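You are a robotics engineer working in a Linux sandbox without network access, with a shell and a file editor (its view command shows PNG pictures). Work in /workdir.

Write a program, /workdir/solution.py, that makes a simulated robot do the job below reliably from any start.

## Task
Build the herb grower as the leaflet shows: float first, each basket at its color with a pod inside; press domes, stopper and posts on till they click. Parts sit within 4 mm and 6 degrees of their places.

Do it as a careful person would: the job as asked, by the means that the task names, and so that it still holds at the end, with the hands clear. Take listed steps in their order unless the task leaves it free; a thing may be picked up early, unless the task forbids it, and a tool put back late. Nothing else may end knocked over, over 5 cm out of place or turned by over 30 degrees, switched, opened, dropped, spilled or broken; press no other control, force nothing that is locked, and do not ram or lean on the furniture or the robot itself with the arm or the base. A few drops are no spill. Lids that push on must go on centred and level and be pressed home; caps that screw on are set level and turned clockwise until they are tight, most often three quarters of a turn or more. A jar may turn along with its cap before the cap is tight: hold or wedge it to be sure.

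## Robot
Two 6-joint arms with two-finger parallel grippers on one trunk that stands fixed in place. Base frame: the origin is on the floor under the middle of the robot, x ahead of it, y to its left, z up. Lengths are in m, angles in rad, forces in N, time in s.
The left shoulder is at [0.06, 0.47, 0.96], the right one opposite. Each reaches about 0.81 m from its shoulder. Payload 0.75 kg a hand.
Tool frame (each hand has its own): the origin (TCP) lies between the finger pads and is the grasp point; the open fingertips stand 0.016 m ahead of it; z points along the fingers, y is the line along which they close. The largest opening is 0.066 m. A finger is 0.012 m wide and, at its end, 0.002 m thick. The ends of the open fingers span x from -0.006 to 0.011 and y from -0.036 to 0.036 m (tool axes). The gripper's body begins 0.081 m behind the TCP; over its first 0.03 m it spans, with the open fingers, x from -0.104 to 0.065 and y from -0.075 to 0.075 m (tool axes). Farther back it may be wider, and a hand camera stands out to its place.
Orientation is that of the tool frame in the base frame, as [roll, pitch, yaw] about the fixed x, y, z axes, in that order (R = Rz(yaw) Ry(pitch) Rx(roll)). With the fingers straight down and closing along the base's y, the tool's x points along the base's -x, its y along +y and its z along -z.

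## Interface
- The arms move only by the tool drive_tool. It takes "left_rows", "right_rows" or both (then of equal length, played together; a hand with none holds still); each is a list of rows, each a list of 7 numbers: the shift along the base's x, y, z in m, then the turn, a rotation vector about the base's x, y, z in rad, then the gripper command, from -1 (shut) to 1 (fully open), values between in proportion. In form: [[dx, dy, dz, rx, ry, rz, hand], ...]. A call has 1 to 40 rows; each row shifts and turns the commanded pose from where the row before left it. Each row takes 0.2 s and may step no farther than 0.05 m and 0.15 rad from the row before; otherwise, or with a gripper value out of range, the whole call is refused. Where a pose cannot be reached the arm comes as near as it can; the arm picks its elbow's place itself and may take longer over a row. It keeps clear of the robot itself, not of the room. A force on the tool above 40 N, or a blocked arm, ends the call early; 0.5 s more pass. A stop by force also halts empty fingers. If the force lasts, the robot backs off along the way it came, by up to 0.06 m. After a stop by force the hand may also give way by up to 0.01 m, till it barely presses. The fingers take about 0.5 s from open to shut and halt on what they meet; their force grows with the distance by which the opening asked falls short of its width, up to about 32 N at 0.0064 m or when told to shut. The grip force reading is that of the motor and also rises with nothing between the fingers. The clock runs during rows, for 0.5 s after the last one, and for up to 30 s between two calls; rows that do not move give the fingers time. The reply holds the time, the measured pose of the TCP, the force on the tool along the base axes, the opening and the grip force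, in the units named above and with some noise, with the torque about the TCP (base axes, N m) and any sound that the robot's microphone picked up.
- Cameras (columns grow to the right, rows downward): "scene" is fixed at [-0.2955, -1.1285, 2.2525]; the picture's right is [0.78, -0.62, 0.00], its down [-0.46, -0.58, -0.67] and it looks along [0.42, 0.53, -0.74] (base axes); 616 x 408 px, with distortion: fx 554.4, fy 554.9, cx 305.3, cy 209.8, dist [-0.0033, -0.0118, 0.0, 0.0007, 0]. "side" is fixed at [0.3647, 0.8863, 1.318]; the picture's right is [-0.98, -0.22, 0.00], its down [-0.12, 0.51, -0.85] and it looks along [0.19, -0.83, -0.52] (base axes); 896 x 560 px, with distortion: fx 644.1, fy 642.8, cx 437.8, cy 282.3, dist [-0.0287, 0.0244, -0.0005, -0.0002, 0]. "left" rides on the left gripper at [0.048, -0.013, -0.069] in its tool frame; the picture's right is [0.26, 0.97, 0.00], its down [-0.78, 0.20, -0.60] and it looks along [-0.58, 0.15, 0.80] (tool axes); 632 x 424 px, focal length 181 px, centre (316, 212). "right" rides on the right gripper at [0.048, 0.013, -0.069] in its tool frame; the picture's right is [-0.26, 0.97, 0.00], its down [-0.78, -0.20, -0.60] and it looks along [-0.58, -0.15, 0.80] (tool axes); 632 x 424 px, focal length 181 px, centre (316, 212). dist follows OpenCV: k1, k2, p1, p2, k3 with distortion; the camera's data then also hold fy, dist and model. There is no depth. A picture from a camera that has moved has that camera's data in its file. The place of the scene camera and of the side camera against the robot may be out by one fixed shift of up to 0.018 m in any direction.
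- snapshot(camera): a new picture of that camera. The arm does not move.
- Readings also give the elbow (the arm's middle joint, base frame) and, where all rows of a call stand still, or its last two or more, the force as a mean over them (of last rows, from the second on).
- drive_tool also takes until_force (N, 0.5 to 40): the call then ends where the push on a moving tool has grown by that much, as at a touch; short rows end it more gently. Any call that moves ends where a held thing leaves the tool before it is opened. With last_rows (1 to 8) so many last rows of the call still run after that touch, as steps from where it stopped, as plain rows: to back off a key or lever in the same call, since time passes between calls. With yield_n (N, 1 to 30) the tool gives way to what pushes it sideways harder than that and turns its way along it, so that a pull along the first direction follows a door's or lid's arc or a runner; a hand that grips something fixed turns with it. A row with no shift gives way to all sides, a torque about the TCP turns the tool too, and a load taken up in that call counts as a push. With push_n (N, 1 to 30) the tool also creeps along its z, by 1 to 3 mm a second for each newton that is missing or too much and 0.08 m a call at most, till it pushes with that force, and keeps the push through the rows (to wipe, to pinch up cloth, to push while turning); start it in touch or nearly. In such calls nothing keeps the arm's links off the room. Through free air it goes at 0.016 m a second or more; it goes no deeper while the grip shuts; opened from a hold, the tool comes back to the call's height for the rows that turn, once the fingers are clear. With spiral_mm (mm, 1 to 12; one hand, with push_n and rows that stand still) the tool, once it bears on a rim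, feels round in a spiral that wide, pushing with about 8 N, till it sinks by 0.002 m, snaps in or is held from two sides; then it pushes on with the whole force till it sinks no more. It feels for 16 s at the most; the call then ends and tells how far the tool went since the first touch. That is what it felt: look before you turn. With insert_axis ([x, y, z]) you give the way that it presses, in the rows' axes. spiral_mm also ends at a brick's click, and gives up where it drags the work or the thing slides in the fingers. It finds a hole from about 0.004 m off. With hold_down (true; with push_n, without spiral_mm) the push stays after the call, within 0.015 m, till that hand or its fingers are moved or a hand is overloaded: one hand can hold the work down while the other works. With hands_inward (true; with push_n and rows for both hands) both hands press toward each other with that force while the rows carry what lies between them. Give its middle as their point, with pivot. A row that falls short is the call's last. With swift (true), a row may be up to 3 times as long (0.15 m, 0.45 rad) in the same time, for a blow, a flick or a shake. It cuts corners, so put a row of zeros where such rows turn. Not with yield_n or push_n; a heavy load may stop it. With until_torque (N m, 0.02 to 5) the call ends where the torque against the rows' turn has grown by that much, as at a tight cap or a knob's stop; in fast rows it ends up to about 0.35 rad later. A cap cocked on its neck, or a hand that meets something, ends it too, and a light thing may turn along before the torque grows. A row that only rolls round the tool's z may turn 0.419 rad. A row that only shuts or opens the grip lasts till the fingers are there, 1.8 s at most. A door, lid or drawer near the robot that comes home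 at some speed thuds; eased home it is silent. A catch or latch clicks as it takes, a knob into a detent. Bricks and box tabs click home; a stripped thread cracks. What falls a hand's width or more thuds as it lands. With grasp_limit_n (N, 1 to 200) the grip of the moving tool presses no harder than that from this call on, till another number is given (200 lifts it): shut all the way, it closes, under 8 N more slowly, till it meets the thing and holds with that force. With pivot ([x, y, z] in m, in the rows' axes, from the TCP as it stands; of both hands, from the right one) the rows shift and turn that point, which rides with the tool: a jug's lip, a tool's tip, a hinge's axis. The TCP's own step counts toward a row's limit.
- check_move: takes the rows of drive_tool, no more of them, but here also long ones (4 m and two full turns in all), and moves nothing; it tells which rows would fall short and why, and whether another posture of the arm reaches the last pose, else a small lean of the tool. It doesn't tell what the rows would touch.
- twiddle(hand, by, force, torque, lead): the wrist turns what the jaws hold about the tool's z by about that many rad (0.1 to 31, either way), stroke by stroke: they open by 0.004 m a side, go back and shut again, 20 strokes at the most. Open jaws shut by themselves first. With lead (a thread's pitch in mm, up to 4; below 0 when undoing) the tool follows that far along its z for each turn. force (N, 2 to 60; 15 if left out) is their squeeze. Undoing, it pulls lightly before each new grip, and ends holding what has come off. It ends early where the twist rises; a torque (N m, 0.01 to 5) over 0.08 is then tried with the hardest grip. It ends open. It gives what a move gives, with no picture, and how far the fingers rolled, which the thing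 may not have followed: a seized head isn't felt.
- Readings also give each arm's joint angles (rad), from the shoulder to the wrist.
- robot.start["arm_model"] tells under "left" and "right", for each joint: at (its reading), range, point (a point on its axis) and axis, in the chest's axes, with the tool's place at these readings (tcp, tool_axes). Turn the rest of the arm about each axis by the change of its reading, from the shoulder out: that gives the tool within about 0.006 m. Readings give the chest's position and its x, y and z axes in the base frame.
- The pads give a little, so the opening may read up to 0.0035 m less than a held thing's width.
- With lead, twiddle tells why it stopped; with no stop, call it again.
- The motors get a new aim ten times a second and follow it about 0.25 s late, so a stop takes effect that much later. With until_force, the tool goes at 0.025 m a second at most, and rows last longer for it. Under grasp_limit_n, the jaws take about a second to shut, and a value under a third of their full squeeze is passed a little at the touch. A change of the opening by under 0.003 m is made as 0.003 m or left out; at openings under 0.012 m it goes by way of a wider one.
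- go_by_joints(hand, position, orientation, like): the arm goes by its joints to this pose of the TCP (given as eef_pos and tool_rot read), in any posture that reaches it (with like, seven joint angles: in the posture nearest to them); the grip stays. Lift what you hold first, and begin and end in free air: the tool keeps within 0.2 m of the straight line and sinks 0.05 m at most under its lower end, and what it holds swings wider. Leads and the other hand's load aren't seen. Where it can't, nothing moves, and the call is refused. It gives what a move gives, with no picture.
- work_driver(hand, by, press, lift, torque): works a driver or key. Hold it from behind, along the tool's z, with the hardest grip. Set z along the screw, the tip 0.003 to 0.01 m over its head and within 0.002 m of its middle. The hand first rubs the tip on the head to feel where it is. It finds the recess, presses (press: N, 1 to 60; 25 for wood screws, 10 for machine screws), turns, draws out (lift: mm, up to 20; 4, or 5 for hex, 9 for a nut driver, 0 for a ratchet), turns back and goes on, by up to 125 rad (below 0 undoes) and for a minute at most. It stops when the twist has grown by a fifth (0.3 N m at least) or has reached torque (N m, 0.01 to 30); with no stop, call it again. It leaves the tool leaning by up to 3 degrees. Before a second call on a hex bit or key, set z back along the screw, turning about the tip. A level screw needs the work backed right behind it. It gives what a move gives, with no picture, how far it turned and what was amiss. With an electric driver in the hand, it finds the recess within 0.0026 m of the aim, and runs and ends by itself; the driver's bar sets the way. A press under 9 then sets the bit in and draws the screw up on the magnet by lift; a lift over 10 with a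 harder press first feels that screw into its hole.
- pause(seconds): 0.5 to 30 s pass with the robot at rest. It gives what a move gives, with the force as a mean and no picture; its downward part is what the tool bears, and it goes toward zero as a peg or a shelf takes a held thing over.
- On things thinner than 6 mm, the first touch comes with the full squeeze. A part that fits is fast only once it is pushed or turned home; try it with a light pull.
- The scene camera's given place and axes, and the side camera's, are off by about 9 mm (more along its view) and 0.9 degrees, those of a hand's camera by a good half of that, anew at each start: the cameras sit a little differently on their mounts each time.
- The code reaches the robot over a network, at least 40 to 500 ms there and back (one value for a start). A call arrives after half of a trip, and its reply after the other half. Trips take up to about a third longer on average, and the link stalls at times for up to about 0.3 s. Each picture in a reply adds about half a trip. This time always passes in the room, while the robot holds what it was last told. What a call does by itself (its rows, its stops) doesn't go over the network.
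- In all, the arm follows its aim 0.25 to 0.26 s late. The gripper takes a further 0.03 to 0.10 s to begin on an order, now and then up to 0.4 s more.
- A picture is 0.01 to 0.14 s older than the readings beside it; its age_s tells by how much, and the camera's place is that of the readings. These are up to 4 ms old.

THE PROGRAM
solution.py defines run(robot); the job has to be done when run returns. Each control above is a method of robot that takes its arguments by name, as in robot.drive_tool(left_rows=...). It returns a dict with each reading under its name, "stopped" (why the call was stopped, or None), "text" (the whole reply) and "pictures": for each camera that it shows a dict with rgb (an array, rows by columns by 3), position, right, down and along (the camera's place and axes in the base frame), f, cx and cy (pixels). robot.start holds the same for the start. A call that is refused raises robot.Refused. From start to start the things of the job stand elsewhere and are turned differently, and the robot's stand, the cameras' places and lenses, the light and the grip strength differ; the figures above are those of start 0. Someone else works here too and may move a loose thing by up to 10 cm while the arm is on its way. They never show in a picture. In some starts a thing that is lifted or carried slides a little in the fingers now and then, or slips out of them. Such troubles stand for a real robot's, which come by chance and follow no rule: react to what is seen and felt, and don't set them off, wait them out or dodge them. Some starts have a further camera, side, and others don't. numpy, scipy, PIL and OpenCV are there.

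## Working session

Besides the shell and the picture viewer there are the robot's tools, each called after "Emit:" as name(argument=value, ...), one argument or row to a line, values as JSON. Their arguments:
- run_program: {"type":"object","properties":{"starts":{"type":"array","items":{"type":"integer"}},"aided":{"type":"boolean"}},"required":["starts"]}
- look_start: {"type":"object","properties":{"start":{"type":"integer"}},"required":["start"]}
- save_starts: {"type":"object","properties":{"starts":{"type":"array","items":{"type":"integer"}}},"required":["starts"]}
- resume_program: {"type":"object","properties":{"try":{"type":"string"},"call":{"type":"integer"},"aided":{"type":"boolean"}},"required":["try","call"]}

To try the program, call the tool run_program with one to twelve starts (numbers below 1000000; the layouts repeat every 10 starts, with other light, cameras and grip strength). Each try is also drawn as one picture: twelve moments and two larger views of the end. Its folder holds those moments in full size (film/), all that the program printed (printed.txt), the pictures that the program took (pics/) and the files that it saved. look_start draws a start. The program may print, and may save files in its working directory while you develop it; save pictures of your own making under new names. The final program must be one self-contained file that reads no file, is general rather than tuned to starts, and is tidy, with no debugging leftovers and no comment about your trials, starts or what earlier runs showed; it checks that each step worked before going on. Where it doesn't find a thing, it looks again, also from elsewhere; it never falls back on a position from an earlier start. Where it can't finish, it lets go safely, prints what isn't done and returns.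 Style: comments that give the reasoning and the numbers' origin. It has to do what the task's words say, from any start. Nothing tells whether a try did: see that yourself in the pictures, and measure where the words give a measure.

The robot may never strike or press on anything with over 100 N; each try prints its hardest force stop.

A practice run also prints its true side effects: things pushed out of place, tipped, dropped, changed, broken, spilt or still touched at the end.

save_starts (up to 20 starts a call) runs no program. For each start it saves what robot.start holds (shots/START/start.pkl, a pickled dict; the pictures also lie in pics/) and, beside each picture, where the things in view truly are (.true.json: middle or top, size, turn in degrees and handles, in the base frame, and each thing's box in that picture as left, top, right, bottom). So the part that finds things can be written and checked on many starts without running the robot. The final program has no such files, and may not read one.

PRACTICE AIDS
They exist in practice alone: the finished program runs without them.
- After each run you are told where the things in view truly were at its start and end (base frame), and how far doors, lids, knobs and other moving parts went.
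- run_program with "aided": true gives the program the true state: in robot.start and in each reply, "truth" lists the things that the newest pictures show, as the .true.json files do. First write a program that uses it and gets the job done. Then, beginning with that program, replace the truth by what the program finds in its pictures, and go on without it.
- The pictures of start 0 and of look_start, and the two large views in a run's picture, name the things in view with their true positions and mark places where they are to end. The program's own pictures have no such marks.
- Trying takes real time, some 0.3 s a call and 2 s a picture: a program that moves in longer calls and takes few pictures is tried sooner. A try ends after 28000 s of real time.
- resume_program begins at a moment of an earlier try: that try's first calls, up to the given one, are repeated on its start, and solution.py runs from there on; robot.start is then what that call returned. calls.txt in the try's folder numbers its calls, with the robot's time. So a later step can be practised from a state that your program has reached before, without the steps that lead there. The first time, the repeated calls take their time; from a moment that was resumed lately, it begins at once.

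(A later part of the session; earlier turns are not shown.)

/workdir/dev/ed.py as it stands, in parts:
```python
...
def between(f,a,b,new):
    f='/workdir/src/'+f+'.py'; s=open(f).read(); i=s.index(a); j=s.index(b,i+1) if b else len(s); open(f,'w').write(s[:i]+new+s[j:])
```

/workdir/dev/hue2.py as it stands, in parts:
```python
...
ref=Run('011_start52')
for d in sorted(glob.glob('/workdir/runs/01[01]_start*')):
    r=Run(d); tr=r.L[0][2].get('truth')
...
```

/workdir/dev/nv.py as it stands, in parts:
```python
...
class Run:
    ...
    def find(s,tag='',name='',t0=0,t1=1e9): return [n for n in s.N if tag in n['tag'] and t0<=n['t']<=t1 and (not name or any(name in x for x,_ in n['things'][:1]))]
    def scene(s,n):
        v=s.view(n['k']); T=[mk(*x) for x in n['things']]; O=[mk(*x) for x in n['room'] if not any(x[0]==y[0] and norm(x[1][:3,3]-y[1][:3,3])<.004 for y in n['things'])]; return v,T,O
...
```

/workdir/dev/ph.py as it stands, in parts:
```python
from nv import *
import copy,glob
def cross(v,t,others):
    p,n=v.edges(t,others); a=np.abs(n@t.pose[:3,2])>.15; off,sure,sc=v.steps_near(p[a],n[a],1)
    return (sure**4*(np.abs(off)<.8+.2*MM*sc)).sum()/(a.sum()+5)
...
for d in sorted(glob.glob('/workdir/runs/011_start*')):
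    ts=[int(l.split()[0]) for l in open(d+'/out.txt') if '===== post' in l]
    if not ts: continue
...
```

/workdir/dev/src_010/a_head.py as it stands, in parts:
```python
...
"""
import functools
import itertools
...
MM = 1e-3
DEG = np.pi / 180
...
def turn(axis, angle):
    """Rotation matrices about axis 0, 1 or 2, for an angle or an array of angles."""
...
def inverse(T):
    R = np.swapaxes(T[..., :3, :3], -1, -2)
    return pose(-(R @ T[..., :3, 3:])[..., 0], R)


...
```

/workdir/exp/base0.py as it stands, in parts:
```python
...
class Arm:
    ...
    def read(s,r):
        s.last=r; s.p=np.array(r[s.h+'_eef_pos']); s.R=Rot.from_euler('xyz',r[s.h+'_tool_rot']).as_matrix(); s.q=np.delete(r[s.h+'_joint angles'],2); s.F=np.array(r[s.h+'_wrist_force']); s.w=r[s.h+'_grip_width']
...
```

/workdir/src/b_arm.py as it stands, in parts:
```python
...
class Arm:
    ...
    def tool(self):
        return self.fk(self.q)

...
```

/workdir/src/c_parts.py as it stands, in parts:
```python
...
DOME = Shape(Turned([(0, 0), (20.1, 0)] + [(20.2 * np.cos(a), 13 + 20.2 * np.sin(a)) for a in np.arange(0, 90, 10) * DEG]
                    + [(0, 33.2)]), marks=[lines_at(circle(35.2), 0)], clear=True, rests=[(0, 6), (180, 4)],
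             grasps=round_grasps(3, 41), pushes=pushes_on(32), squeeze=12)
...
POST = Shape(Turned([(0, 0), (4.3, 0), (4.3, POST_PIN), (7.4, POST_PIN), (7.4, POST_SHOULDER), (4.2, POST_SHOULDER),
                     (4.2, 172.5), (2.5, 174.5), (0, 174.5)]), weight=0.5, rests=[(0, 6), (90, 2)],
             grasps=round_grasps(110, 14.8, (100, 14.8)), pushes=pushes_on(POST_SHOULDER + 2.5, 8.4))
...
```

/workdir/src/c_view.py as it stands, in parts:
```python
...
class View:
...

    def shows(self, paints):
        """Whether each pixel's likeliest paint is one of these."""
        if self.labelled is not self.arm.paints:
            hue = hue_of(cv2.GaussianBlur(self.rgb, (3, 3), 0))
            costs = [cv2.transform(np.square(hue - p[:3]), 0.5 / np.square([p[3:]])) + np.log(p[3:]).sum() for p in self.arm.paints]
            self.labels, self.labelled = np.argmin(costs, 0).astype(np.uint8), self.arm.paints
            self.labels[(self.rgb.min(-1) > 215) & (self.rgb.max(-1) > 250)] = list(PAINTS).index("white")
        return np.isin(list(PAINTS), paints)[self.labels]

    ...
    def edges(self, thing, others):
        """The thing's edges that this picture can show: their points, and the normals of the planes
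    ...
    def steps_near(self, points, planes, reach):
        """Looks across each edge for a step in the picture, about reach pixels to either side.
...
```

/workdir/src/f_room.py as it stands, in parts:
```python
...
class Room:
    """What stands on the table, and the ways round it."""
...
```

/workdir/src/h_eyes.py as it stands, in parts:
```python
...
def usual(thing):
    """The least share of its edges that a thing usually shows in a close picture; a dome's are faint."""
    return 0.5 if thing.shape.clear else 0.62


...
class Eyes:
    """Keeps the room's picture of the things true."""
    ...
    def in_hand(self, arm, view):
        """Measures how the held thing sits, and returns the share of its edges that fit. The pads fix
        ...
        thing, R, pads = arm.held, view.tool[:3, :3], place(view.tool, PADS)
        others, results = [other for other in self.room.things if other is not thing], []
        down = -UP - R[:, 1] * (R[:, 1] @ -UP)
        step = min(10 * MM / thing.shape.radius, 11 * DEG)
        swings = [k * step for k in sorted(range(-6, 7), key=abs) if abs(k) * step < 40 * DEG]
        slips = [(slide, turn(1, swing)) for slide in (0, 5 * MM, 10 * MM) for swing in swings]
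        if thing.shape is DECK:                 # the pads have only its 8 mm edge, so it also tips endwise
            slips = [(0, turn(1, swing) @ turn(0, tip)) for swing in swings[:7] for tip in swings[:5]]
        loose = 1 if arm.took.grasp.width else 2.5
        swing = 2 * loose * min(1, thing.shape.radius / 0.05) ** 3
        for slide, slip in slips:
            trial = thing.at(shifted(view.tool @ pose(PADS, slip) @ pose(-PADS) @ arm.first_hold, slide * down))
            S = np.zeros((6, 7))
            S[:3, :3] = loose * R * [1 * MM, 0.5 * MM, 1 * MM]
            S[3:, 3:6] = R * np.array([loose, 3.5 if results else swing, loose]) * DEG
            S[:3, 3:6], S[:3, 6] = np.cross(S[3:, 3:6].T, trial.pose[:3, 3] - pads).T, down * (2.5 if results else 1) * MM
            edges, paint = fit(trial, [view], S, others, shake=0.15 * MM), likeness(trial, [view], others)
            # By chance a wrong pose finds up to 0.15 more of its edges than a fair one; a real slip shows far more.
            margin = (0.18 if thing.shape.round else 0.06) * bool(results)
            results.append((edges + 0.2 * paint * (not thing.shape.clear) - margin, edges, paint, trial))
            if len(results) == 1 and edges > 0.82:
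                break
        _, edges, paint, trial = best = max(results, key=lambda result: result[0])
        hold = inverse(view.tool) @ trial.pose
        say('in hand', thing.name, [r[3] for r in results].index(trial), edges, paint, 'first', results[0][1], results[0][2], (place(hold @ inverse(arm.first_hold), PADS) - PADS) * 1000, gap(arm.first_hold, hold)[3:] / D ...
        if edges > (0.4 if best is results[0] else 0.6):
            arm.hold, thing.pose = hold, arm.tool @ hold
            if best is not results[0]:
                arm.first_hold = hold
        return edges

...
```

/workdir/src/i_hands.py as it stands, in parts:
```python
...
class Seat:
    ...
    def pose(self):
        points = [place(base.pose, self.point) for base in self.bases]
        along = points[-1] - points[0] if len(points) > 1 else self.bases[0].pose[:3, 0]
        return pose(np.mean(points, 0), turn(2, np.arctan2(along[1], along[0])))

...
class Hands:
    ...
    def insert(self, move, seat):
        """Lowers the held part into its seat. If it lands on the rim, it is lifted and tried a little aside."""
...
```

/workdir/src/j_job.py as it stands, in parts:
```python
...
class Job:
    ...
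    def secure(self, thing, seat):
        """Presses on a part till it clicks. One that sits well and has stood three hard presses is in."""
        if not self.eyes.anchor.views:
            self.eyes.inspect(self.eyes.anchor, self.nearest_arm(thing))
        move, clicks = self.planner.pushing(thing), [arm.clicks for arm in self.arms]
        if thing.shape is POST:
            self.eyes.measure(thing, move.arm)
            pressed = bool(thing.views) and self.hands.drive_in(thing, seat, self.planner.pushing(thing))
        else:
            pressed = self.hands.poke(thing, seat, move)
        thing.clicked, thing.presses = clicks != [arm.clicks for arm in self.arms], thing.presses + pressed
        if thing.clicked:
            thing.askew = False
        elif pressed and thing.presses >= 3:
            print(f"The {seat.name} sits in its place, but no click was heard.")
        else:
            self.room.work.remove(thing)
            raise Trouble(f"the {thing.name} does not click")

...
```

View /workdir/v/a.png

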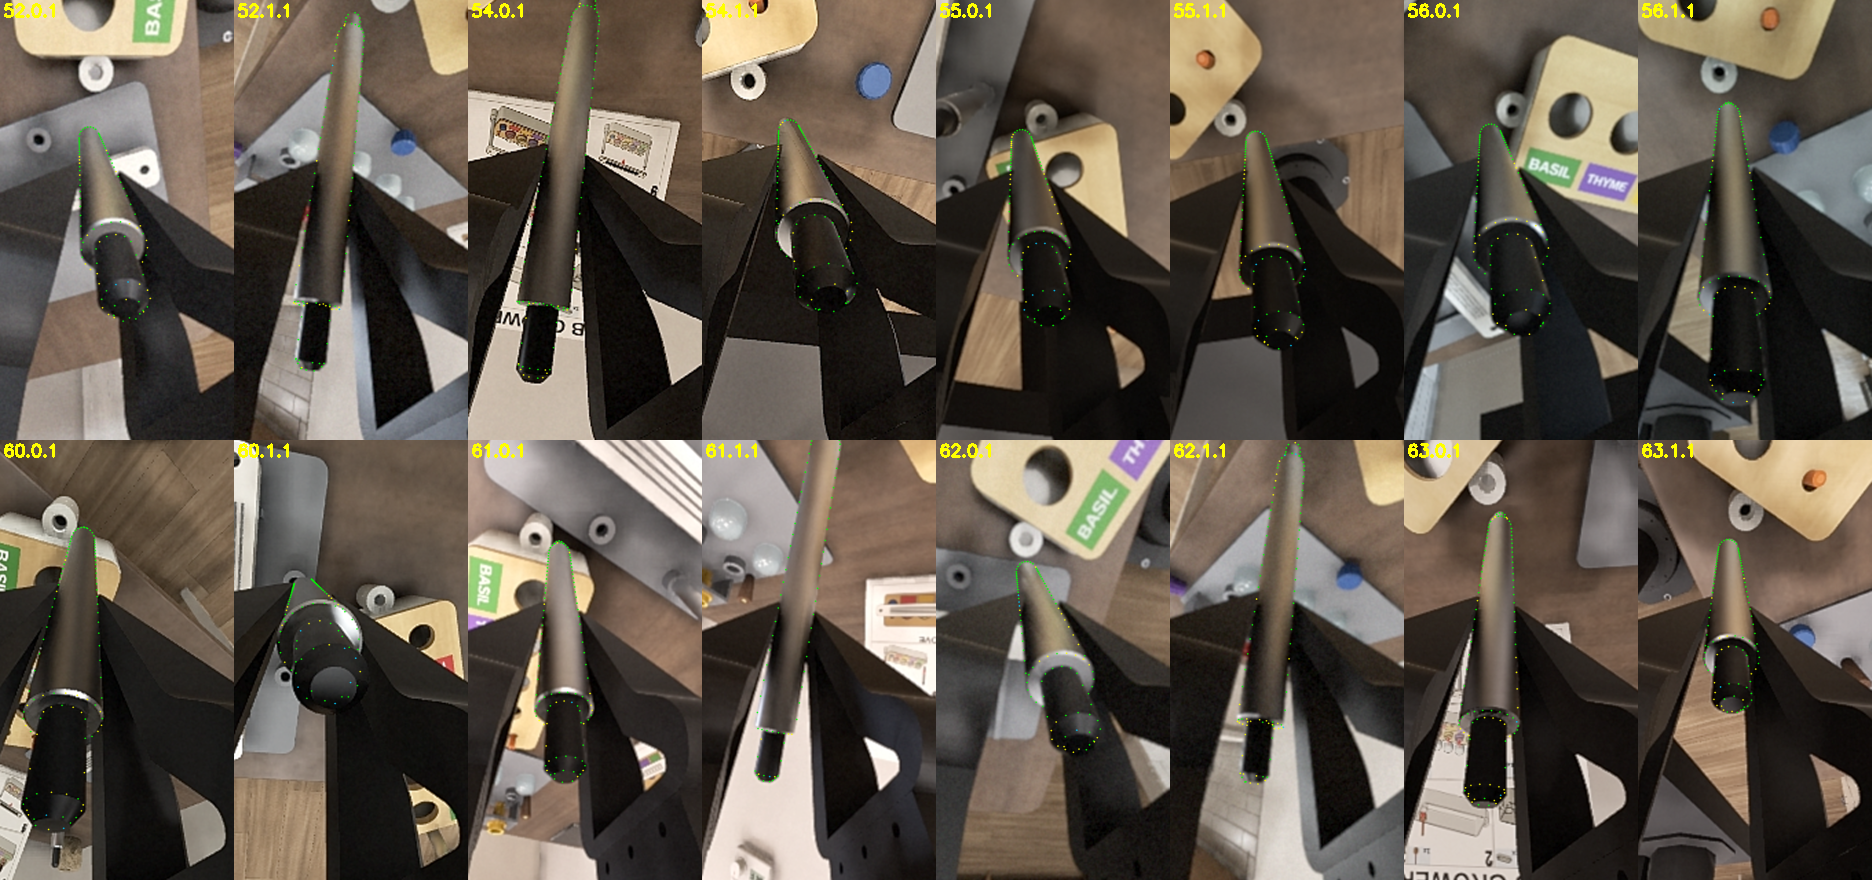

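```bash
cd /workdir && cat > /tmp/e4.py <<'EOF'
import sys; sys.path.insert(0,'dev'); from ed import *
sub('h_eyes','''        loose = 1 if arm.took.grasp.width else 2.5
''','''        if thing.shape is POST:                 # its top, close to the camera, stands in front of the fingers
            view = view.without_fingers()
            slips = [(slide * MM, turn(1, swing * DEG)) for slide in (0, -4, 4, 8, 12, 16, 20) for swing in sorted(range(-15, 16, 3), key=abs)]
        loose = 1 if arm.took.grasp.width else 2.5
''')
between('h_eyes','            # By chance a wrong pose finds','        _, edges, paint, trial = best','''            if thing.shape is POST:
                score = edges + ends_shown(trial, view, others) - 0.04 * bool(results) - 0.004 * abs(slide / MM)
            else:
                # By chance a wrong pose finds up to 0.15 more of its edges than a fair one; a real slip shows far more.
                score = edges + 0.2 * paint * (not thing.shape.clear) - (0.18 if thing.shape.round else 0.06) * bool(results)
            results.append((score, edges, paint, trial))
            if len(results) == 1 and edges > 0.82 and thing.shape is not POST:
                break
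''')
sub('c_view','''    def shows(self''','''    def without_fingers(self):
        view = copy.copy(self)
        view.clear = np.pad(np.ones_like(self.clear[2:-2, 2:-2]), 2)
        return view

    def shows(self''')
sub('a_head','import functools','import copy\nimport functools')
open('src/e_fit.py','a').write('''

def ends_shown(thing, view, others):
    """The share of a slender thing's cross edges that lie on strong steps; its sides fit however far it slides."""
    points, planes = view.edges(thing, others)
    across = np.abs(planes @ thing.pose[:3, 2]) > 0.15
    if not across.any():
        return 0
    off, sure, scale = view.steps_near(points[across], planes[across], 1)
    return (sure ** 4 * (np.abs(off) < 0.8 + 0.2 * MM * scale)).sum() / (across.sum() + 5)
''')
sub('h_eyes','''usually shows in a close picture; a dome's are faint."""
    return 0.5 if thing.shape.clear else 0.62''','''usually shows in a close picture. A dome's are faint,
    and a post mirrors its surroundings."""
    return 0.5 if thing.shape in (DOME, POST) else 0.62''')
EOF
python3 /tmp/e4.py; cd dev; cat > ph2.py <<'EOF'
from nv import *
import glob
say=lambda *a:0
class M: pass
for d in sorted(glob.glob('/workdir/runs/01[01]_start*')):
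    txt=open(d+'/out.txt').read().split('\n'); ts=[int(l.split()[0]) for l in txt if '===== post' in l]
    if not ts: continue
    r=Run(d); sh=[(int(l.split()[0]),float(l.split()[2])) for l in txt if ' short ' in l]; ab=[(int(l.split()[0]),re.search(r'\((.*?)\)',l)[1]) for l in txt if ' above ' in l]
    for t in (0,1):
        N=r.find('line up','post',ts[t],ts[1] if t==0 else 1e9); o=[]
        for n in N[:4]:
            v,T,O=r.scene(n); a=v.arm; old=T[0].pose; a.held=T[0]; a.first_hold=a.hold=inverse(v.tool)@old; a.took=M(); a.took.grasp=POST.grasps[0]
            room=Room(); room.things=O+T; e=Eyes(room,[a]).in_hand(a,v); new=v.tool@a.hold; a.held=None
            y=v.tool[:3,1]; z=old[:3,2]; x=np.cross(y,z); df=(new[:3,3]-old[:3,3])*1000
            res=[s for tt,s in sh if tt>n['t']][:1]; asd=[s for tt,s in ab if tt>n['t']][:1]
            o.append(f"({df@x:.1f},{df@y:.1f},{df@z:.0f})[{asd[0] if asd else ''}]>{res[0] if res else 99:.0f}")
        print(d[-2:],t,' '.join(o))
EOF
python3 ph2.py
```

```text
in hand post 3 0.85 0.3 first 0.79 0.3 [ 0.5 -0.2  0. ] [-0.2 -0.4 -0. ] w 13.4
40 0 (0.3,0.1,-0)[0, 0]>-7
in hand post 0 0.79 0.3 first 0.79 0.3 [-0.8  0.2 -2.1] [0.1 0.2 0. ] w 13.4
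40 1 (-0.5,-0.0,2)[0, 0]>-1
in hand post 26 0.9 0.3 first 0.79 0.3 [-0.3  0.1  0.5] [ 0.1  0.1 -0. ] w 13.5
41 0 (0.2,-0.2,-0)[0, 0]>-4
in hand post 12 0.88 0.3 first 0.86 0.3 [-0.1 -0.2 -2.3] [-0.2 -1.3  0.1] w 13.2
in hand post 13 0.88 0.3 first 0.83 0.3 [-0.2 -0.1 -2. ] [0.  0.3 0. ] w 13.2
41 1 (1.8,0.4,2)[0, 0]>16 (-1.2,-0.1,2)[0, 0]>-11
in hand post 2 0.87 0.3 first 0.88 0.3 [-0.4  0.1 -0.8] [0.1 0.1 0. ] w 13.5
46 0 (0.2,0.0,1)[0, 0]>1
in hand post 16 0.89 0.3 first 0.79 0.3 [ 0.  -0.2 -0.1] [-0.2 -0.3 -0. ] w 13.3
46 1 (0.5,0.1,0)[0, 0]>3
in hand post 35 0.76 0.3 first 0.67 0.3 [0.9 0.1 1.2] [ 0.3  2.5 -0.2] w 13.4
in hand post 33 0.71 0.3 first 0.7 0.3 [ 0.7 -0.1  0.2] [ 0.3  2.5 -0.2] w 13.4
in hand post 35 0.72 0.3 first 0.72 0.3 [ 0.6 -0.   0.9] [ 0.6  4.9 -0.5] w 13.4
48 0 (-5.2,-0.7,-1)[0, 0]>12 (-5.6,-0.8,-1)[0, 0]>16 (-9.9,-1.5,-1)[1.5, 0]>1
in hand post 3 0.88 0.3 first 0.68 0.3 [ 0.8 -0.2  0.6] [-0.3 -0.8 -0. ] w 13.3
in hand post 24 0.88 0.3 first 0.87 0.3 [-0.  -0.1  0.4] [-0.1 -0.2 -0.1] w 13.3
48 1 (0.7,0.4,-1)[0, 0]>17 (0.4,0.2,-0)[0, 0]>1
in hand post 13 0.79 0.3 first 0.81 0.3 [-0.9  0.2 -7.3] [ 1.1  2.8 -0. ] w 13.5
49 0 (-5.1,-2.3,7)[0, 0]>-26
in hand post 24 0.89 0.3 first 0.89 0.3 [-0.5  0.2  1.4] [0.4 0.3 0.1] w 13.5
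49 1 (-0.2,-0.5,-1)[0, 0]>-4
in hand post 33 0.85 0.3 first 0.71 0.3 [-0.1  0.1  4.2] [ 0.1 -0.5 -0. ] w 13.2
50 0 (1.2,-0.0,-4)[0, 0]>2
in hand post 23 0.78 0.3 first 0.65 0.3 [ 0.7  1.2 -1.5] [-1.9 -0.9 -1. ] w 13.5
in hand post 2 0.84 0.3 first 0.71 0.3 [ 4.8  0.5 -1.7] [-1.   5.1 -0.6] w 13.5
in hand post 25 0.81 0.3 first 0.77 0.3 [ 0.1  1.2 -1.4] [-0.1 -6.1  0. ] w 13.5
in hand post 5 0.67 0.3 first 0.72 0.3 [-3.2  0.7 -2.5] [  0.6 -12.6   0.3] w 13.5
50 1 (1.9,5.5,2)[0, 0]>19 (-13.4,2.7,5)[0, 0]>19 (13.0,1.3,2)[1.5, 0]>17 (29.2,-0.7,3)[-1.5, 0]>17
in hand post 0 0.86 0.3 first 0.86 0.3 [-0.2  0.2 -0.8] [ 0.1  0.2 -0. ] w 13.6
51 0 (-0.3,0.0,1)[0, 0]>-8
in hand post 22 0.87 0.3 first 0.85 0.3 [-0.3 -0.  -0.4] [0.  0.1 0. ] w 13.6
51 1 (-0.3,0.0,1)[0, 0]>-8
in hand post 25 0.82 0.3 first 0.73 0.3 [ 0.3 -0.2  4.4] [-0.7 -1.8 -0.1] w 13.5
52 0 (2.4,1.2,-4)[0, 0]>-12
in hand post 33 0.8 0.3 first 0.77 0.3 [2.8 0.1 5.6] [-0.1 -1.3  0. ] w 13.5
in hand post 60 0.81 0.3 first 0.64 0.3 [ 7.6  0.3 13.8] [-1.6 -7.9  0.8] w 13.3
in hand post 1 0.82 0.3 first 0.75 0.3 [ 1.  -0.3  0.4] [-0.6 -1.8  0.3] w 13.3
in hand post 25 0.82 0.3 first 0.68 0.3 [ 0.3 -0.1  0.9] [-0.3 -0.7  0.2] w 13.3
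52 1 (2.5,0.3,-6)[0, 0]>18 (16.4,3.9,-15)[0, 0]>18 (3.0,0.9,-1)[0, 0]>18 (1.6,0.6,-1)[1.5, 0]>18
in hand post 13 0.86 0.3 first 0.79 0.3 [-4.4 -0.2 -6.6] [ 0.1  3.6 -0.1] w 13.3
54 0 (-6.6,-0.5,8)[0, 0]>-8
in hand post 22 0.86 0.3 first 0.86 0.3 [ 0.4 -0.2 -0.4] [-0.8 -0.6 -0.2] w 13.3
54 1 (0.9,1.5,1)[0, 0]>-0
in hand post 22 0.81 0.3 first 0.66 0.3 [0.1 0.1 2. ] [-0.5 -1.3 -0.1] w 13.2
in hand post 0 0.85 0.3 first 0.85 0.3 [ 0.3  0.  -1.2] [-0.1 -0.7 -0. ] w 13.2
55 0 (2.3,1.1,-2)[0, 0]>14 (1.4,0.2,1)[0, 0]>-20
in hand post 0 0.84 0.3 first 0.84 0.3 [ 0.   0.  -0.8] [-0.2  0.   0. ] w 13.5
55 1 (0.0,0.4,1)[0, 0]>-1
in hand post 12 0.88 0.3 first 0.88 0.3 [ 0.5  0.  -0.2] [ 0.2 -0.4 -0. ] w 13.4
in hand post 2 0.8 0.3 first 0.75 0.3 [-0.   0.  -0.6] [0.1 0.2 0.1] w 13.4
56 0 (0.2,-0.3,0)[0, 0]>13 (-0.2,-0.1,1)[0, 0]>-7
in hand post 22 0.88 0.3 first 0.72 0.3 [ 0.4 -0.   1.2] [-0.2 -0.5  0. ] w 13.4
56 1 (0.6,0.4,-1)[0, 0]>-20
in hand post 0 0.91 0.3 first 0.91 0.3 [ 0.5  0.1 -0.6] [ 0.  -0.3 -0. ] w 13.6
60 0 (0.2,-0.0,1)[0, 0]>-1
in hand post 0 0.87 0.3 first 0.87 0.3 [ 0.3 -0.7  0.9] [1.6 0.7 0.5] w 13.6
in hand post 0 0.89 0.3 first 0.89 0.3 [ 0.1 -0.9  0.7] [1.8 0.4 0.6] w 13.6
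in hand post 0 0.87 0.3 first 0.87 0.3 [-0.   0.1 -0. ] [ 0.5 -0.3  0.2] w 13.6
in hand post 15 0.71 0.3 first 0.71 0.3 [ 0.4 -0.7 -1.5] [1.9 1.8 0.7] w 13.5
60 1 (-1.9,-4.2,-1)[0, 0]>17 (-1.2,-4.7,-1)[0, 0]>17 (0.6,-1.1,0)[1.5, 0]>17 (-3.7,-4.9,2)[-1.5, 0]>-1
in hand post 14 0.9 0.3 first 0.82 0.3 [ 0.7 -0.  -0.9] [-0.1 -0.6 -0. ] w 13.3
61 0 (0.4,0.1,1)[0, 0]>-1
in hand post 11 0.89 0.3 first 0.81 0.3 [-1.   0.1 -1.3] [ 0.4  1.  -0.2] w 13.3
in hand post 13 0.87 0.3 first 0.83 0.3 [-0.7  0.1 -1.5] [ 0.3  0.3 -0.2] w 13.3
61 1 (-2.2,-0.8,2)[0, 0]>14 (-1.1,-0.7,2)[0, 0]>-2
in hand post 0 0.85 0.3 first 0.85 0.3 [ 0.2  0.3 -1.2] [-0.1 -0.8 -0. ] w 13.7
62 0 (1.7,0.6,1)[0, 0]>-11
in hand post 33 0.78 0.3 first 0.75 0.3 [ 3.6 -0.1  7. ] [-0.3 -1.6  0.1] w 13.7
62 1 (3.3,0.6,-8)[0, 0]>-6
in hand post 1 0.9 0.3 first 0.89 0.3 [ 0.4 -0.1 -1.1] [-0.1 -0.5 -0. ] w 13.3
63 0 (0.5,0.1,1)[0, 0]>-5
in hand post 60 0.88 0.3 first 0.7 0.3 [ 2.1 -0.4 18.8] [-0.8 -3.9 -0.1] w 13.3
in hand post 35 0.87 0.3 first 0.72 0.3 [-1.3 -0.   4.1] [-0.1 -0.4  0. ] w 13.3
in hand post 23 0.86 0.3 first 0.72 0.3 [-0.7  0.1  4.1] [-0.8 -1.6 -0.2] w 13.3
in hand post 35 0.85 0.3 first 0.77 0.3 [-1.7  0.2  3.8] [-0.1 -0.1 -0. ] w 13.3
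63 1 (5.6,1.3,-19)[0, 0]>19 (1.2,0.2,-4)[0, 0]>16 (3.4,1.9,-4)[1.5, 0]>22 (1.2,0.4,-4)[-1.5, 0]>-9
```

```bash
cd /workdir && f(){ grep -v '!' runs/011_start$1/out.txt | awk -v a=$2 -v b=$3 '$1>=a&&$1<=b' | grep -v '\]  *[a-z ]*$' | grep -v "lower\|rub\|down\|weak" | cut -c1-125; }; t=$(grep -m1 ' above ' <(awk '/===== deck/{on=1} on' runs/011_start58/out.txt) | cut -d' ' -f1); echo 58; f 58 300 520 | grep -v "T0\|T1" | tail -42;  python3 dev/dk.py 011 deck 6 | cut -c1-330 | grep "^5[389]"
```

```text
58
335 in hand deck 0 0.62 0.64 first 0.62 0.64 [-0.4 -0.3 -0.2] [-1.7  3.4 -0.8] w 17.0
335 confirm trough 0.59 1 [-1.   0.5  0. ] [ 0.   0.  -0.1]
369 in hand deck 0 0.58 0.5 first 0.58 0.5 [ 0.9 -0.5 -1.5] [-1.  12.1 -0.6] w 15.2
369 confirm trough 0.63 1 [-0.8  0.7 -0. ] [ 0.   0.  -0.1]
419 in hand deck 12 0.46 0.26 first 0.33 0.32 [ 0.4 -0.1  2. ] [ 4.3  9.4 -0.8] w 13.5
419 confirm trough 0.45 1 [-1.1 -0.1  0. ] [0.  0.  0.4]
419 TROUBLE the trough is not where it was
435 in hand deck 24 0.51 0.08 first 0.33 0.07 [-0.4 -0.1 -2.7] [ 9.2 11.3 -1. ] w 13.5
448 confirm deck 0.97 1 [ 0.4 -0.3 -0.7] [ 0.  -0.  -0.3]
457 locate trough 0.64 0.67 lean 2.12 [541.5 198.4 766.6] [-6.1 -3.3 -5.4]
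457 pull? worst 2.39 0.28 [-80.  40.   0.   0.   0.   0.]
457 pick deck left 1.68
470 locate deck 0.98 0.65 lean 0.17 [520.  587.5 766.2] [-0.1 -0.2  0.6]
470 pick deck left 1.28
478 confirm deck 0.92 1 [ 0.1  0.1 -0.1] [0. 0. 0.]
483 shut deck 17.0 18.5 32.0 [ 0.8  0.2  1.   2.5 -3.5  2.1]
486 in hand deck 0 0.87 0.46 first 0.87 0.46 [-0.3 -0.4  1.2] [-0.  -0.5  0. ] w 17.0
486 picked deck askew False False -1.5 0.87
486 place deck left True 0.97
500 in hand deck 0 0.89 0.59 first 0.89 0.59 [ 0.1  0.  -0.1] [ 0.1 -0.1 -0. ] w 17.0
500 confirm trough 0.51 1 [ 0.6 -0.2 -0. ] [ 0.   0.  -1.1]
506 above (0, 0) [ 0.  -1.1 35.2 -0.9 -5.7 -2.4] tilt 10.44
53 8 | -6.6,1.2,72,y4,t3 rub9 5.3 -5.8 1.7 -8.3] rub3.7 -9.6 1.8 -15.6] >3.8 (-3.6,5.2,50,y4,t7) TROUgh is not where it was seat-7. 12.1] 0.0 [0. 0.] TROUck is not where it was seat24.8] 6.45 [28.7 -2.3] | -0.6,4.2,65,y1,t1 rub3.1 -5.1 10.4 -11.5] rub7 0.5 -4.2 3.3 -7.6] >19.8 (6.0,8.0,37,y-1,t14) | 0.0,5.0,64,y0,t2 rub6 0.8 0.8
58 1 | 2.6,8.8,62,y0,t1 rub6 10.6 10.3 13.4 1.4] rub3 1.5 -0. 2.6 3.8] >1.2 (6.6,8.6,36,y-1,t14) TROUgh is not where it was seat-8.1 0.8] 0.0 [0. 0.] TROUck is not where it was seat-7.7 7. ] 0.0 [0. 0.] TROUck is not where it was seat-7.7 7. ] 0.0 [0. 0.] TROUck is not where it was seat-7.9 6.5] 0.0 [0. 0.] TROUck is not where i
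59 5 | 1.1,-8.5,87,y5,t1 >-6.4 (2.1,-6.8,45,y5,t1) seat 5.6] 3.82 [-2.8 -7.2] | 2.1,-6.8,66,y4,t0 rub5 3.4 4. -0.3 -3.6] rub3 0.2 1.1 3.6 -0.8] >5.5 (-0.6,-5.4,37,y5,t3) | 0.8,-4.9,66,y4,t0 rub7 2.3 0.9 3.6 -6.5] rub0.9 -4.3 2.1 -26.1] >2.2 (-5.2,-9.7,37,y2,t5) seat-1.5 6.9] 0.0 [0. 0.] | 0.2,-8.1,65,y5,t11 rub4 5.8 2.3 -3.2 -7.
```

```bash
cd /workdir && wc -l src/*.py && cat src/i_hands.py
```

```text
   107 src/a_head.py
   253 src/b_arm.py
    50 src/c_parts.py
   202 src/c_shape.py
   128 src/c_view.py
   127 src/d_calib.py
    25 src/dev_log.py
   208 src/e_find.py
    45 src/e_fit.py
   123 src/f_room.py
   222 src/g_plan.py
   225 src/h_eyes.py
   324 src/i_hands.py
   208 src/j_job.py
  2247 total


# ---------------------------------------------------------------- handling

# Where a small part is tried in turn, in mm beside the measured seat: along the camera's line of
# sight, where pictures tell least, and across it. Aim and move together scatter by about 1 mm.
ASIDE = [(0, 0), (0, 0), (1.5, 0), (-1.5, 0), (0, 1.5), (0, -1.5), (0, 0)]
FIRM = np.arange(6, 40, 5)      # N; push fits take 5 to 45, and the robot stops itself at 40


class Seat:
    """Where a part belongs: a point (mm) of the things that bear it. On its way the part first meets them
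    at the height depth; it is in if it stops less than slack above its place. A part that fingers cannot
    follow is let go above its place and slides the rest."""

    def __init__(self, name, bases, point, depth, slack, clicks=False, slides=0):
        self.name, self.bases, self.point = name, bases, np.array(point) * MM
        self.depth, self.slack, self.clicks, self.slides = depth * MM, slack * MM, clicks, slides * MM

    @property
    def pose(self):
        points = [place(base.pose, self.point) for base in self.bases]
        along = points[-1] - points[0] if len(points) > 1 else self.bases[0].pose[:3, 0]
        return pose(np.mean(points, 0), turn(2, np.arctan2(along[1], along[0])))

    @property
    def release(self):
        return shifted(self.pose, self.slides * UP)

    def holds(self, thing):
        """Whether the part, as last measured, is in. A long part that is not rides up with one side."""
        off, shape = thing.middle - place(self.pose, thing.shape.middle), thing.shape
        if norm(off) < 0.03: say('seated?', thing.name, off * 1000, lean_of(thing.pose) / DEG, thing.pose[2, :2] * np.ptp(shape.box, axis=0)[:2] * 1000)  #dev
        level = lean_of(thing.pose) < 8 * DEG if shape.round else np.abs(thing.pose[2, :2]) @ np.ptp(shape.box, axis=0)[:2] < self.slack
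        highest = self.slack * (0.7 if shape.round and not self.clicks else 1)
        return level and not thing.askew and norm(off[:2]) < 5 * MM and -8 * MM < off[2] < highest


def squared(hold):
    """A round thing's pose in the tool frame after the pads have centred it and turned it square to them."""
    axis = hold[:3, 2]
    pinched = hold[:3, 3] + axis * ((PADS - hold[:3, 3]) @ axis)
    return pose(pinched * [1, 0, 1], spin(np.cross(axis, unit(axis * [1, 0, 1])))) @ pose(-pinched) @ hold


def aim(arm, goal, near):
    """The tool's pose that puts the held thing at a goal; a round thing keeps the turn it has near there."""
    R = (near @ arm.hold)[:3, :3]
    if arm.held.shape.round:
        goal = pose(goal[:3, 3], spin(np.cross(R[:, 2], goal[:3, 2])) @ R)
    return goal @ inverse(arm.hold)


class Hands:
    def __init__(self, room, eyes):
        self.room, self.eyes = room, eyes

    def rise(self, arm, height=LIFT):
        """Straight up, as far as the arm reaches."""
        path = arm.line(shifted(arm.tool, height * UP))
        path = path[np.cumprod(arm.slack(path) > min(0, arm.slack(arm.q)) - 0.04) > 0]
        return arm.follow(path, pace=0.012, free=False) if len(path) else None

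    def take(self, thing, move):
        """Checks from above that the thing is still there, goes down and shuts the fingers on it."""
        arm, grasp = move.arm, move.grasp
        self.eyes.use(arm)
        arm.grip = 2 * grasp.opening / FULL_OPENING - 1
        self.room.travel(arm, shifted(move.tool, LIFT * UP))
        planned, view, thing.views = thing.pose, arm.look(), []
        share = self.eyes.confirm(thing, [view], *((2, 0.8) if thing.shape.round else (1, 0.3)))
        note('hover', view, [thing], self.room)  #dev
        if share is not None and share <= max(0, usual(thing) - 0.06 * thing.doubts):
            thing.doubts += 1
            raise Trouble(f"the {thing.name} is not where it was")
        loose = thing.shape.round and 30 * DEG < lean_of(thing.pose) < 150 * DEG or not grasp.width
        move.tool = target = thing.pose @ inverse(planned) @ move.tool
        arm.settle(shifted(target, min(LIFT, (thing.shape.radius + thing.middle[2] + 0.018 - target[2, 3])) * UP))
        stop = arm.follow(arm.line(target), pace=0.01, free=False)
        # Near the end of its reach any call, the one that shuts the fingers too, may shift the hand by millimetres.
        for within in np.array([1.8, 2, 2.2, 2.5, 3, 3.5]) * MM:
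            say('down', gap(arm.tool, target) * 1000, 'tilt', np.degrees(np.arccos(-target[2, 2])))  #dev
            if stop or norm(target[:3, 3] - arm.tcp) > 9 * MM:
                break
            if norm(target[:3, 3] - arm.tcp) < within:
                arm.shut(thing.shape.squeeze)
                say('shut', thing.name, arm.opening * 1000, (grasp.width or 0) * 1000, arm.reply[arm.name + '_grip_force'], gap(arm.tool, target) * 1000)  #dev
                # The pads give by up to 3.5 mm.
                wider = arm.opening - (grasp.width or min(arm.opening, 2 * thing.shape.box[1, 0]))
                if arm.opening < 2 * MM or wider < -5 * MM:
                    break
                if wider < 3 * MM and (loose or -1 * MM - within < arm.tcp[2] - target[2, 3] < within + 2.7 * MM):
                    hold = inverse(arm.tool) @ thing.pose
                    return squared(hold) if thing.shape.round else hold
                if loose:                   # it may roll away as the fingers open
                    break
                if wider > 3 * MM:          # the fingertips have caught a flange or shoulder just below
                    target = shifted(target, 2 * MM * UP)
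                arm.set_opening(grasp.opening)
            stop = arm.follow(arm.line(target), pace=0.004, free=False)
        arm.set_opening(grasp.opening)
        self.rise(arm)
        raise Trouble(f"the fingers did not close well on the {thing.name}")

    def pick(self, thing, move):
        """Takes and lifts a thing. A short part that was found tipped, or that sits oddly in the fingers,
        may be askew by more than pictures show."""
        arm, shape, tipped = move.arm, thing.shape, 6 * DEG < lean_of(thing.pose) < 60 * DEG
        arm.hold = arm.first_hold = self.take(thing, move)
        arm.held, arm.took = thing, move
        self.rise(arm)
        _, share = self.look_at_hand(arm)
        if shape is POST or not shape.round:
            arm.first_hold = arm.hold
        elif not thing.rested:
            thing.askew |= tipped or arm.opening > (move.grasp.width or 0) + 1 * MM or share < usual(thing) + 0.03
        say('picked', thing.name, 'askew', thing.askew, tipped, (arm.opening - (move.grasp.width or 0)) * 1000, share)  #dev

    def look_at_hand(self, arm):
        """A picture of the held thing, and the share of its edges that fit there."""
        if arm.opening < 2 * MM:
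            raise Trouble(f"the {arm.held.name} has slipped out")
        view = arm.look()
        share = self.eyes.in_hand(arm, view)
        note('held', view, [arm.held], self.room)  #dev
        return view, share

    def let_go(self, arm):
        arm.ease()
        thing, arm.held = arm.held, None
        arm.set_opening(max(arm.took.grasp.opening, arm.opening + 8 * MM))
        self.rise(arm)
        return thing

    def drag(self, trough, move, goal):
        arm = move.arm
        hold = self.take(trough, move)
        arm.follow(arm.line(goal @ inverse(trough.pose) @ arm.tool), pace=0.006, free=False)
        dragged = arm.tool @ hold
        self.eyes.put(trough, pose([*dragged[:2, 3], trough.pose[2, 3]], turn(2, heading_of(dragged))))
        arm.set_opening(move.grasp.opening)
        self.rise(arm)

    def sink(self, arm, target, heights, short):
        """Lowers the tool to one height over the target after the other, till it stays behind: it has
        touched then, with about 0.7 N for each millimetre. short tells how high it still is."""
        for height in heights:
            # Near full reach a single move may fall short by chance, so an early touch has to be felt twice.
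            for _ in range(2 if height > 0 else 1):
                stop = arm.follow(arm.line(shifted(target, height * UP)), pace=0.004, free=False)
                say('lower', height * 1000, short() * 1000, gap(target, arm.tool) * 1000, arm.reply[arm.name + '_wrist_force'])  #dev
                if stop:
                    return
                if short() < height + (3.5 if height > 0 else 2) * MM:
                    break
            else:
                return

    def set_down(self, arm, tool, hold):
        """Puts the held thing where that tool pose and hold would have it, to be taken anew."""
        goal = tool @ hold
        self.room.travel(arm, shifted(tool, (0.03 if arm.held.shape.round else LIFT) * UP))
        self.look_at_hand(arm)
        target = aim(arm, goal, tool)
        if arm.slack(arm.ik(target)) < -0.03:       # it has swung too far in the fingers to be righted here
            target = tool
        arm.settle(shifted(target, 0.022 * UP), tries=1)
        self.sink(arm, target, np.array([3, -2.5, -6, -10]) * MM, lambda: arm.tcp[2] - target[2, 3])
        say('set down', gap(target, arm.tool) * 1000, goal[:3, 3] * 1000)  #dev
        thing = self.let_go(arm)
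        thing.askew, thing.rested = False, True
        thing.pose = shifted(goal, (thing.pose[:3, 3] - goal[:3, 3]) * [1, 1, 0])
        view = arm.look()
        if self.eyes.confirm(thing, [view], 2.5, 1) and lean_of(goal) < 1 * DEG:
            thing.views = [view]
        note('set down', view, [thing], self.room)  #dev

    def put_back(self, arm):
        self.set_down(arm, arm.took.tool, inverse(arm.took.grasp.pose))

    def put_away(self, arm):
        """Frees the hand in any case: if the part cannot go back, it goes down where it is."""
        try:
            self.put_back(arm)
        except Trouble:
            if arm.opening > 2 * MM:
                height = carry(arm.held.pose, arm.held.shape.skin)[:, 2].min() - self.room.table
                target = shifted(arm.tool, -height * UP)
                self.sink(arm, target, np.arange(height, -0.01, -0.008), lambda: arm.tcp[2] - target[2, 3])
            self.let_go(arm)

    def vantage(self, arm, tool, seat, earlier):
        """A pose near the seat from which the held thing and the fingers hide little of it, and which
        differs from the earlier ones."""
        shifts = np.array([r * turn(2, heading)[:, 0] + (seat.depth + height) * UP for r, height in (
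            (0.02, 0.02), (0.04, 0.02), (0.07, 0.03), (0.1, 0.06)) for heading in HEADINGS[::2]] + [(seat.depth + 0.02) * UP])
        T = shifted(tool, shifts)
        score = (100 * np.minimum(self.room.clearance(arm, arm.ik(T), arm.opening, loaded=True) - 0.01, 0)
                 + 100 * np.minimum(arm.slack(arm.ik(T)), 0) - 8 * norm(shifts[:, :2]))
        entry, near = seat.release[:3, 3] + seat.depth * UP, 0.02 if arm.held.shape.round else 0.15
        for k in np.flatnonzero(score > score.max() - 3):
            shown = sum((1 / (1 + (norm(self.room.in_sight(arm, T[k], base) - entry) / near) ** 4)).sum()
                        for base in (seat.bases if arm.held.shape is not LAMP else [self.eyes.anchor]))
            score[k] += np.log(1 + shown) - 0.4 * sum(norm(T[k, :3, 3] - view.tool[:3, 3]) < 0.02 for view in earlier)
        return T[score.argmax()]

    def line_up(self, arm, seat):
        """Measures the held thing and its seat in one picture, so that the camera's errors drop out."""
        view, _ = self.look_at_hand(arm)
        self.eyes.follow_work([view])
        for base in seat.bases:
            if base is not self.eyes.anchor and arm.held.shape.round:
                self.eyes.confirm(base, [view], 1.2, 0.5)
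        note('line up', view, [arm.held, self.eyes.anchor] + seat.bases, self.room)  #dev
        return view

    def insert(self, move, seat):
        """Lowers the held part into its seat. If it lands on the rim, it is lifted and tried a little aside."""
        arm, tool, views = move.arm, move.tool, []
        thing, clicks = arm.held, arm.clicks
        for aside in ASIDE if thing.shape.round else ASIDE[:2]:
            self.room.travel(arm, self.vantage(arm, tool, seat, views))
            views.append(self.line_up(arm, seat))
            tool = aim(arm, seat.release, tool)
            across = unit(tool[:3, 1] * [1, 1, 0])
            target = shifted(tool, (aside[0] * np.cross(across, UP) + aside[1] * across) * MM)
            above = shifted(target, (seat.depth + 6 * MM) * UP)
            self.room.travel(arm, above)
            arm.settle(above, within=0.7 * MM)
            say('above', aside, gap(target, arm.tool) * 1000, 'tilt', np.degrees(np.arccos(-target[2, 2])))  #dev
            if self.lower(arm, target, seat) or arm.clicks > clicks:
                break
            self.rise(arm, max(5 * MM, above[2, 3] + 5 * MM - arm.tcp[2]))
        else:
            # Either the part or its seat is not where it seems, so both are measured anew.
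            thing.askew = thing.shape is not POST
            for base in seat.bases + [self.eyes.anchor]:
                base.views = []
            raise Trouble(f"the {thing.name} does not go in")
        self.let_go(arm)
        thing.pose, thing.clicked, thing.rested = seat.pose, arm.clicks > clicks, False
        if seat.clicks:
            self.room.work.append(thing)
        else:
            self.eyes.measure(thing, arm)

    def lower(self, arm, target, seat):
        """Whether the part went in."""
        shape, goal = arm.held.shape, target @ arm.hold
        # A long part that catches with one end tips, so both ends count.
        ends = np.array([[-1, 0, 0], [1, 0, 0]]) * shape.box[1, 0] * (not shape.round)

        def short():
            return (carry(arm.tool @ arm.hold, ends) - carry(goal, ends))[:, 2].max()

        first = seat.depth - 6 * MM
        heights = np.linspace(first, -3 * MM, int((first + 3 * MM) / (10 * MM)) + 2)
        self.sink(arm, target, [first, 0] if seat.slides else [*heights, -6 * MM], short)
        if not shape.round:
            # Higher up the deck has met the float's stem, and that would only give way.
            for _ in range(2):
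                if 1 * MM < short() < 20 * MM:
                    self.rub(arm, target)
                    self.sink(arm, target, [-4 * MM], short)
            self.look_at_hand(arm)
        # Through the grip alone a part takes from 0.4 of the squeeze on; then the fingers just slide.
        if seat.clicks and short() < seat.slack + 2 * MM:
            self.bear(arm, arm.hold[:3, 3], np.arange(4.5, (0.8 if shape is POST else 0.45) * shape.squeeze, 4.5))
        say('short', short() * 1000)  #dev
        return short() < seat.slack

    def rub(self, arm, target, radius=3 * MM, sideways=2.0, down=2.5):
        """Slides a long part round in a widening spiral, so that one side after the other drops in. The
        joints are so soft that their commands must also run ahead by the part's friction."""
        phase = np.linspace(0, 1, 73)[1:]
        size = np.minimum(0.3 + phase, 6 * (1 - phase)).clip(0, 1)
        way = size[:, None] * turn(2, 6 * np.pi * phase)[:, :, 0]
        wag = 0.8 * DEG * size * np.sin(10 * np.pi * phase)
        q = arm.ik(nudged(shifted(target, (arm.tcp[2] - target[2, 3] - 2 * MM) * UP), np.c_[radius * way, wag[:, None] * UP]))
        arm.follow(q + arm.give(q, sideways * way - down * UP), pace=0.004, free=False)
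        say('rub', gap(target, arm.tool) * 1000)  #dev

    def bear(self, arm, at, forces):
        """Presses harder and harder till it clicks."""
        over, clicks = arm.tool, arm.clicks
        for force in forces:
            stop = arm.press(over, force, at)
            say('press', force, gap(over, arm.tool) * 1000, arm.reply[arm.name + '_wrist_force'], arm.opening * 1000)  #dev
            if stop or arm.clicks > clicks or norm(arm.tcp - over[:3, 3]) > 12 * MM:
                break
        arm.ease()

    def poke(self, thing, seat, move):
        """Presses with shut fingers on a part that has not clicked. Returns whether it sat well enough for that."""
        arm, planned = move.arm, thing.pose
        self.eyes.use(arm)
        arm.grip = -1.0
        self.room.travel(arm, shifted(move.tool, 0.035 * UP))
        view = arm.look()
        self.eyes.follow_work([view])
        note('push', view, [thing, self.eyes.anchor], self.room)  #dev
        target = thing.pose @ inverse(planned) @ move.tool
        arm.settle(shifted(target, (seat.depth + 4 * MM) * UP))
        self.sink(arm, target, np.array([3, -3, -6]) * MM, lambda: arm.tcp[2] - target[2, 3])
        # Higher up it is cocked on the rim, and lower down the fingers have missed it.
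        thing.askew = not -4 * MM < arm.tcp[2] - target[2, 3] < 7 * MM
        if not thing.askew:
            self.bear(arm, place(inverse(target) @ thing.pose, thing.shape.height * UP), FIRM)
        say('pushed', thing.name, gap(target, arm.tool) * 1000)  #dev
        self.rise(arm, 0.035)
        return not thing.askew

    def drive_in(self, post, seat, move):
        """Takes a post that has not clicked by its top pin, sets it upright and presses on its shoulder."""
        arm = move.arm
        arm.hold = arm.first_hold = self.take(post, move)
        arm.held, arm.took = post, move
        upright = aim(arm, seat.pose, arm.tool)
        arm.follow(arm.line(shifted(upright, (arm.tcp[2] - upright[2, 3]) * UP)), pace=0.004, free=False)
        self.bear(arm, PADS, FIRM)
        say('pushed', post.name, gap(upright, arm.tool) * 1000)  #dev
        self.let_go(arm)
        post.pose = seat.pose
        return True
```

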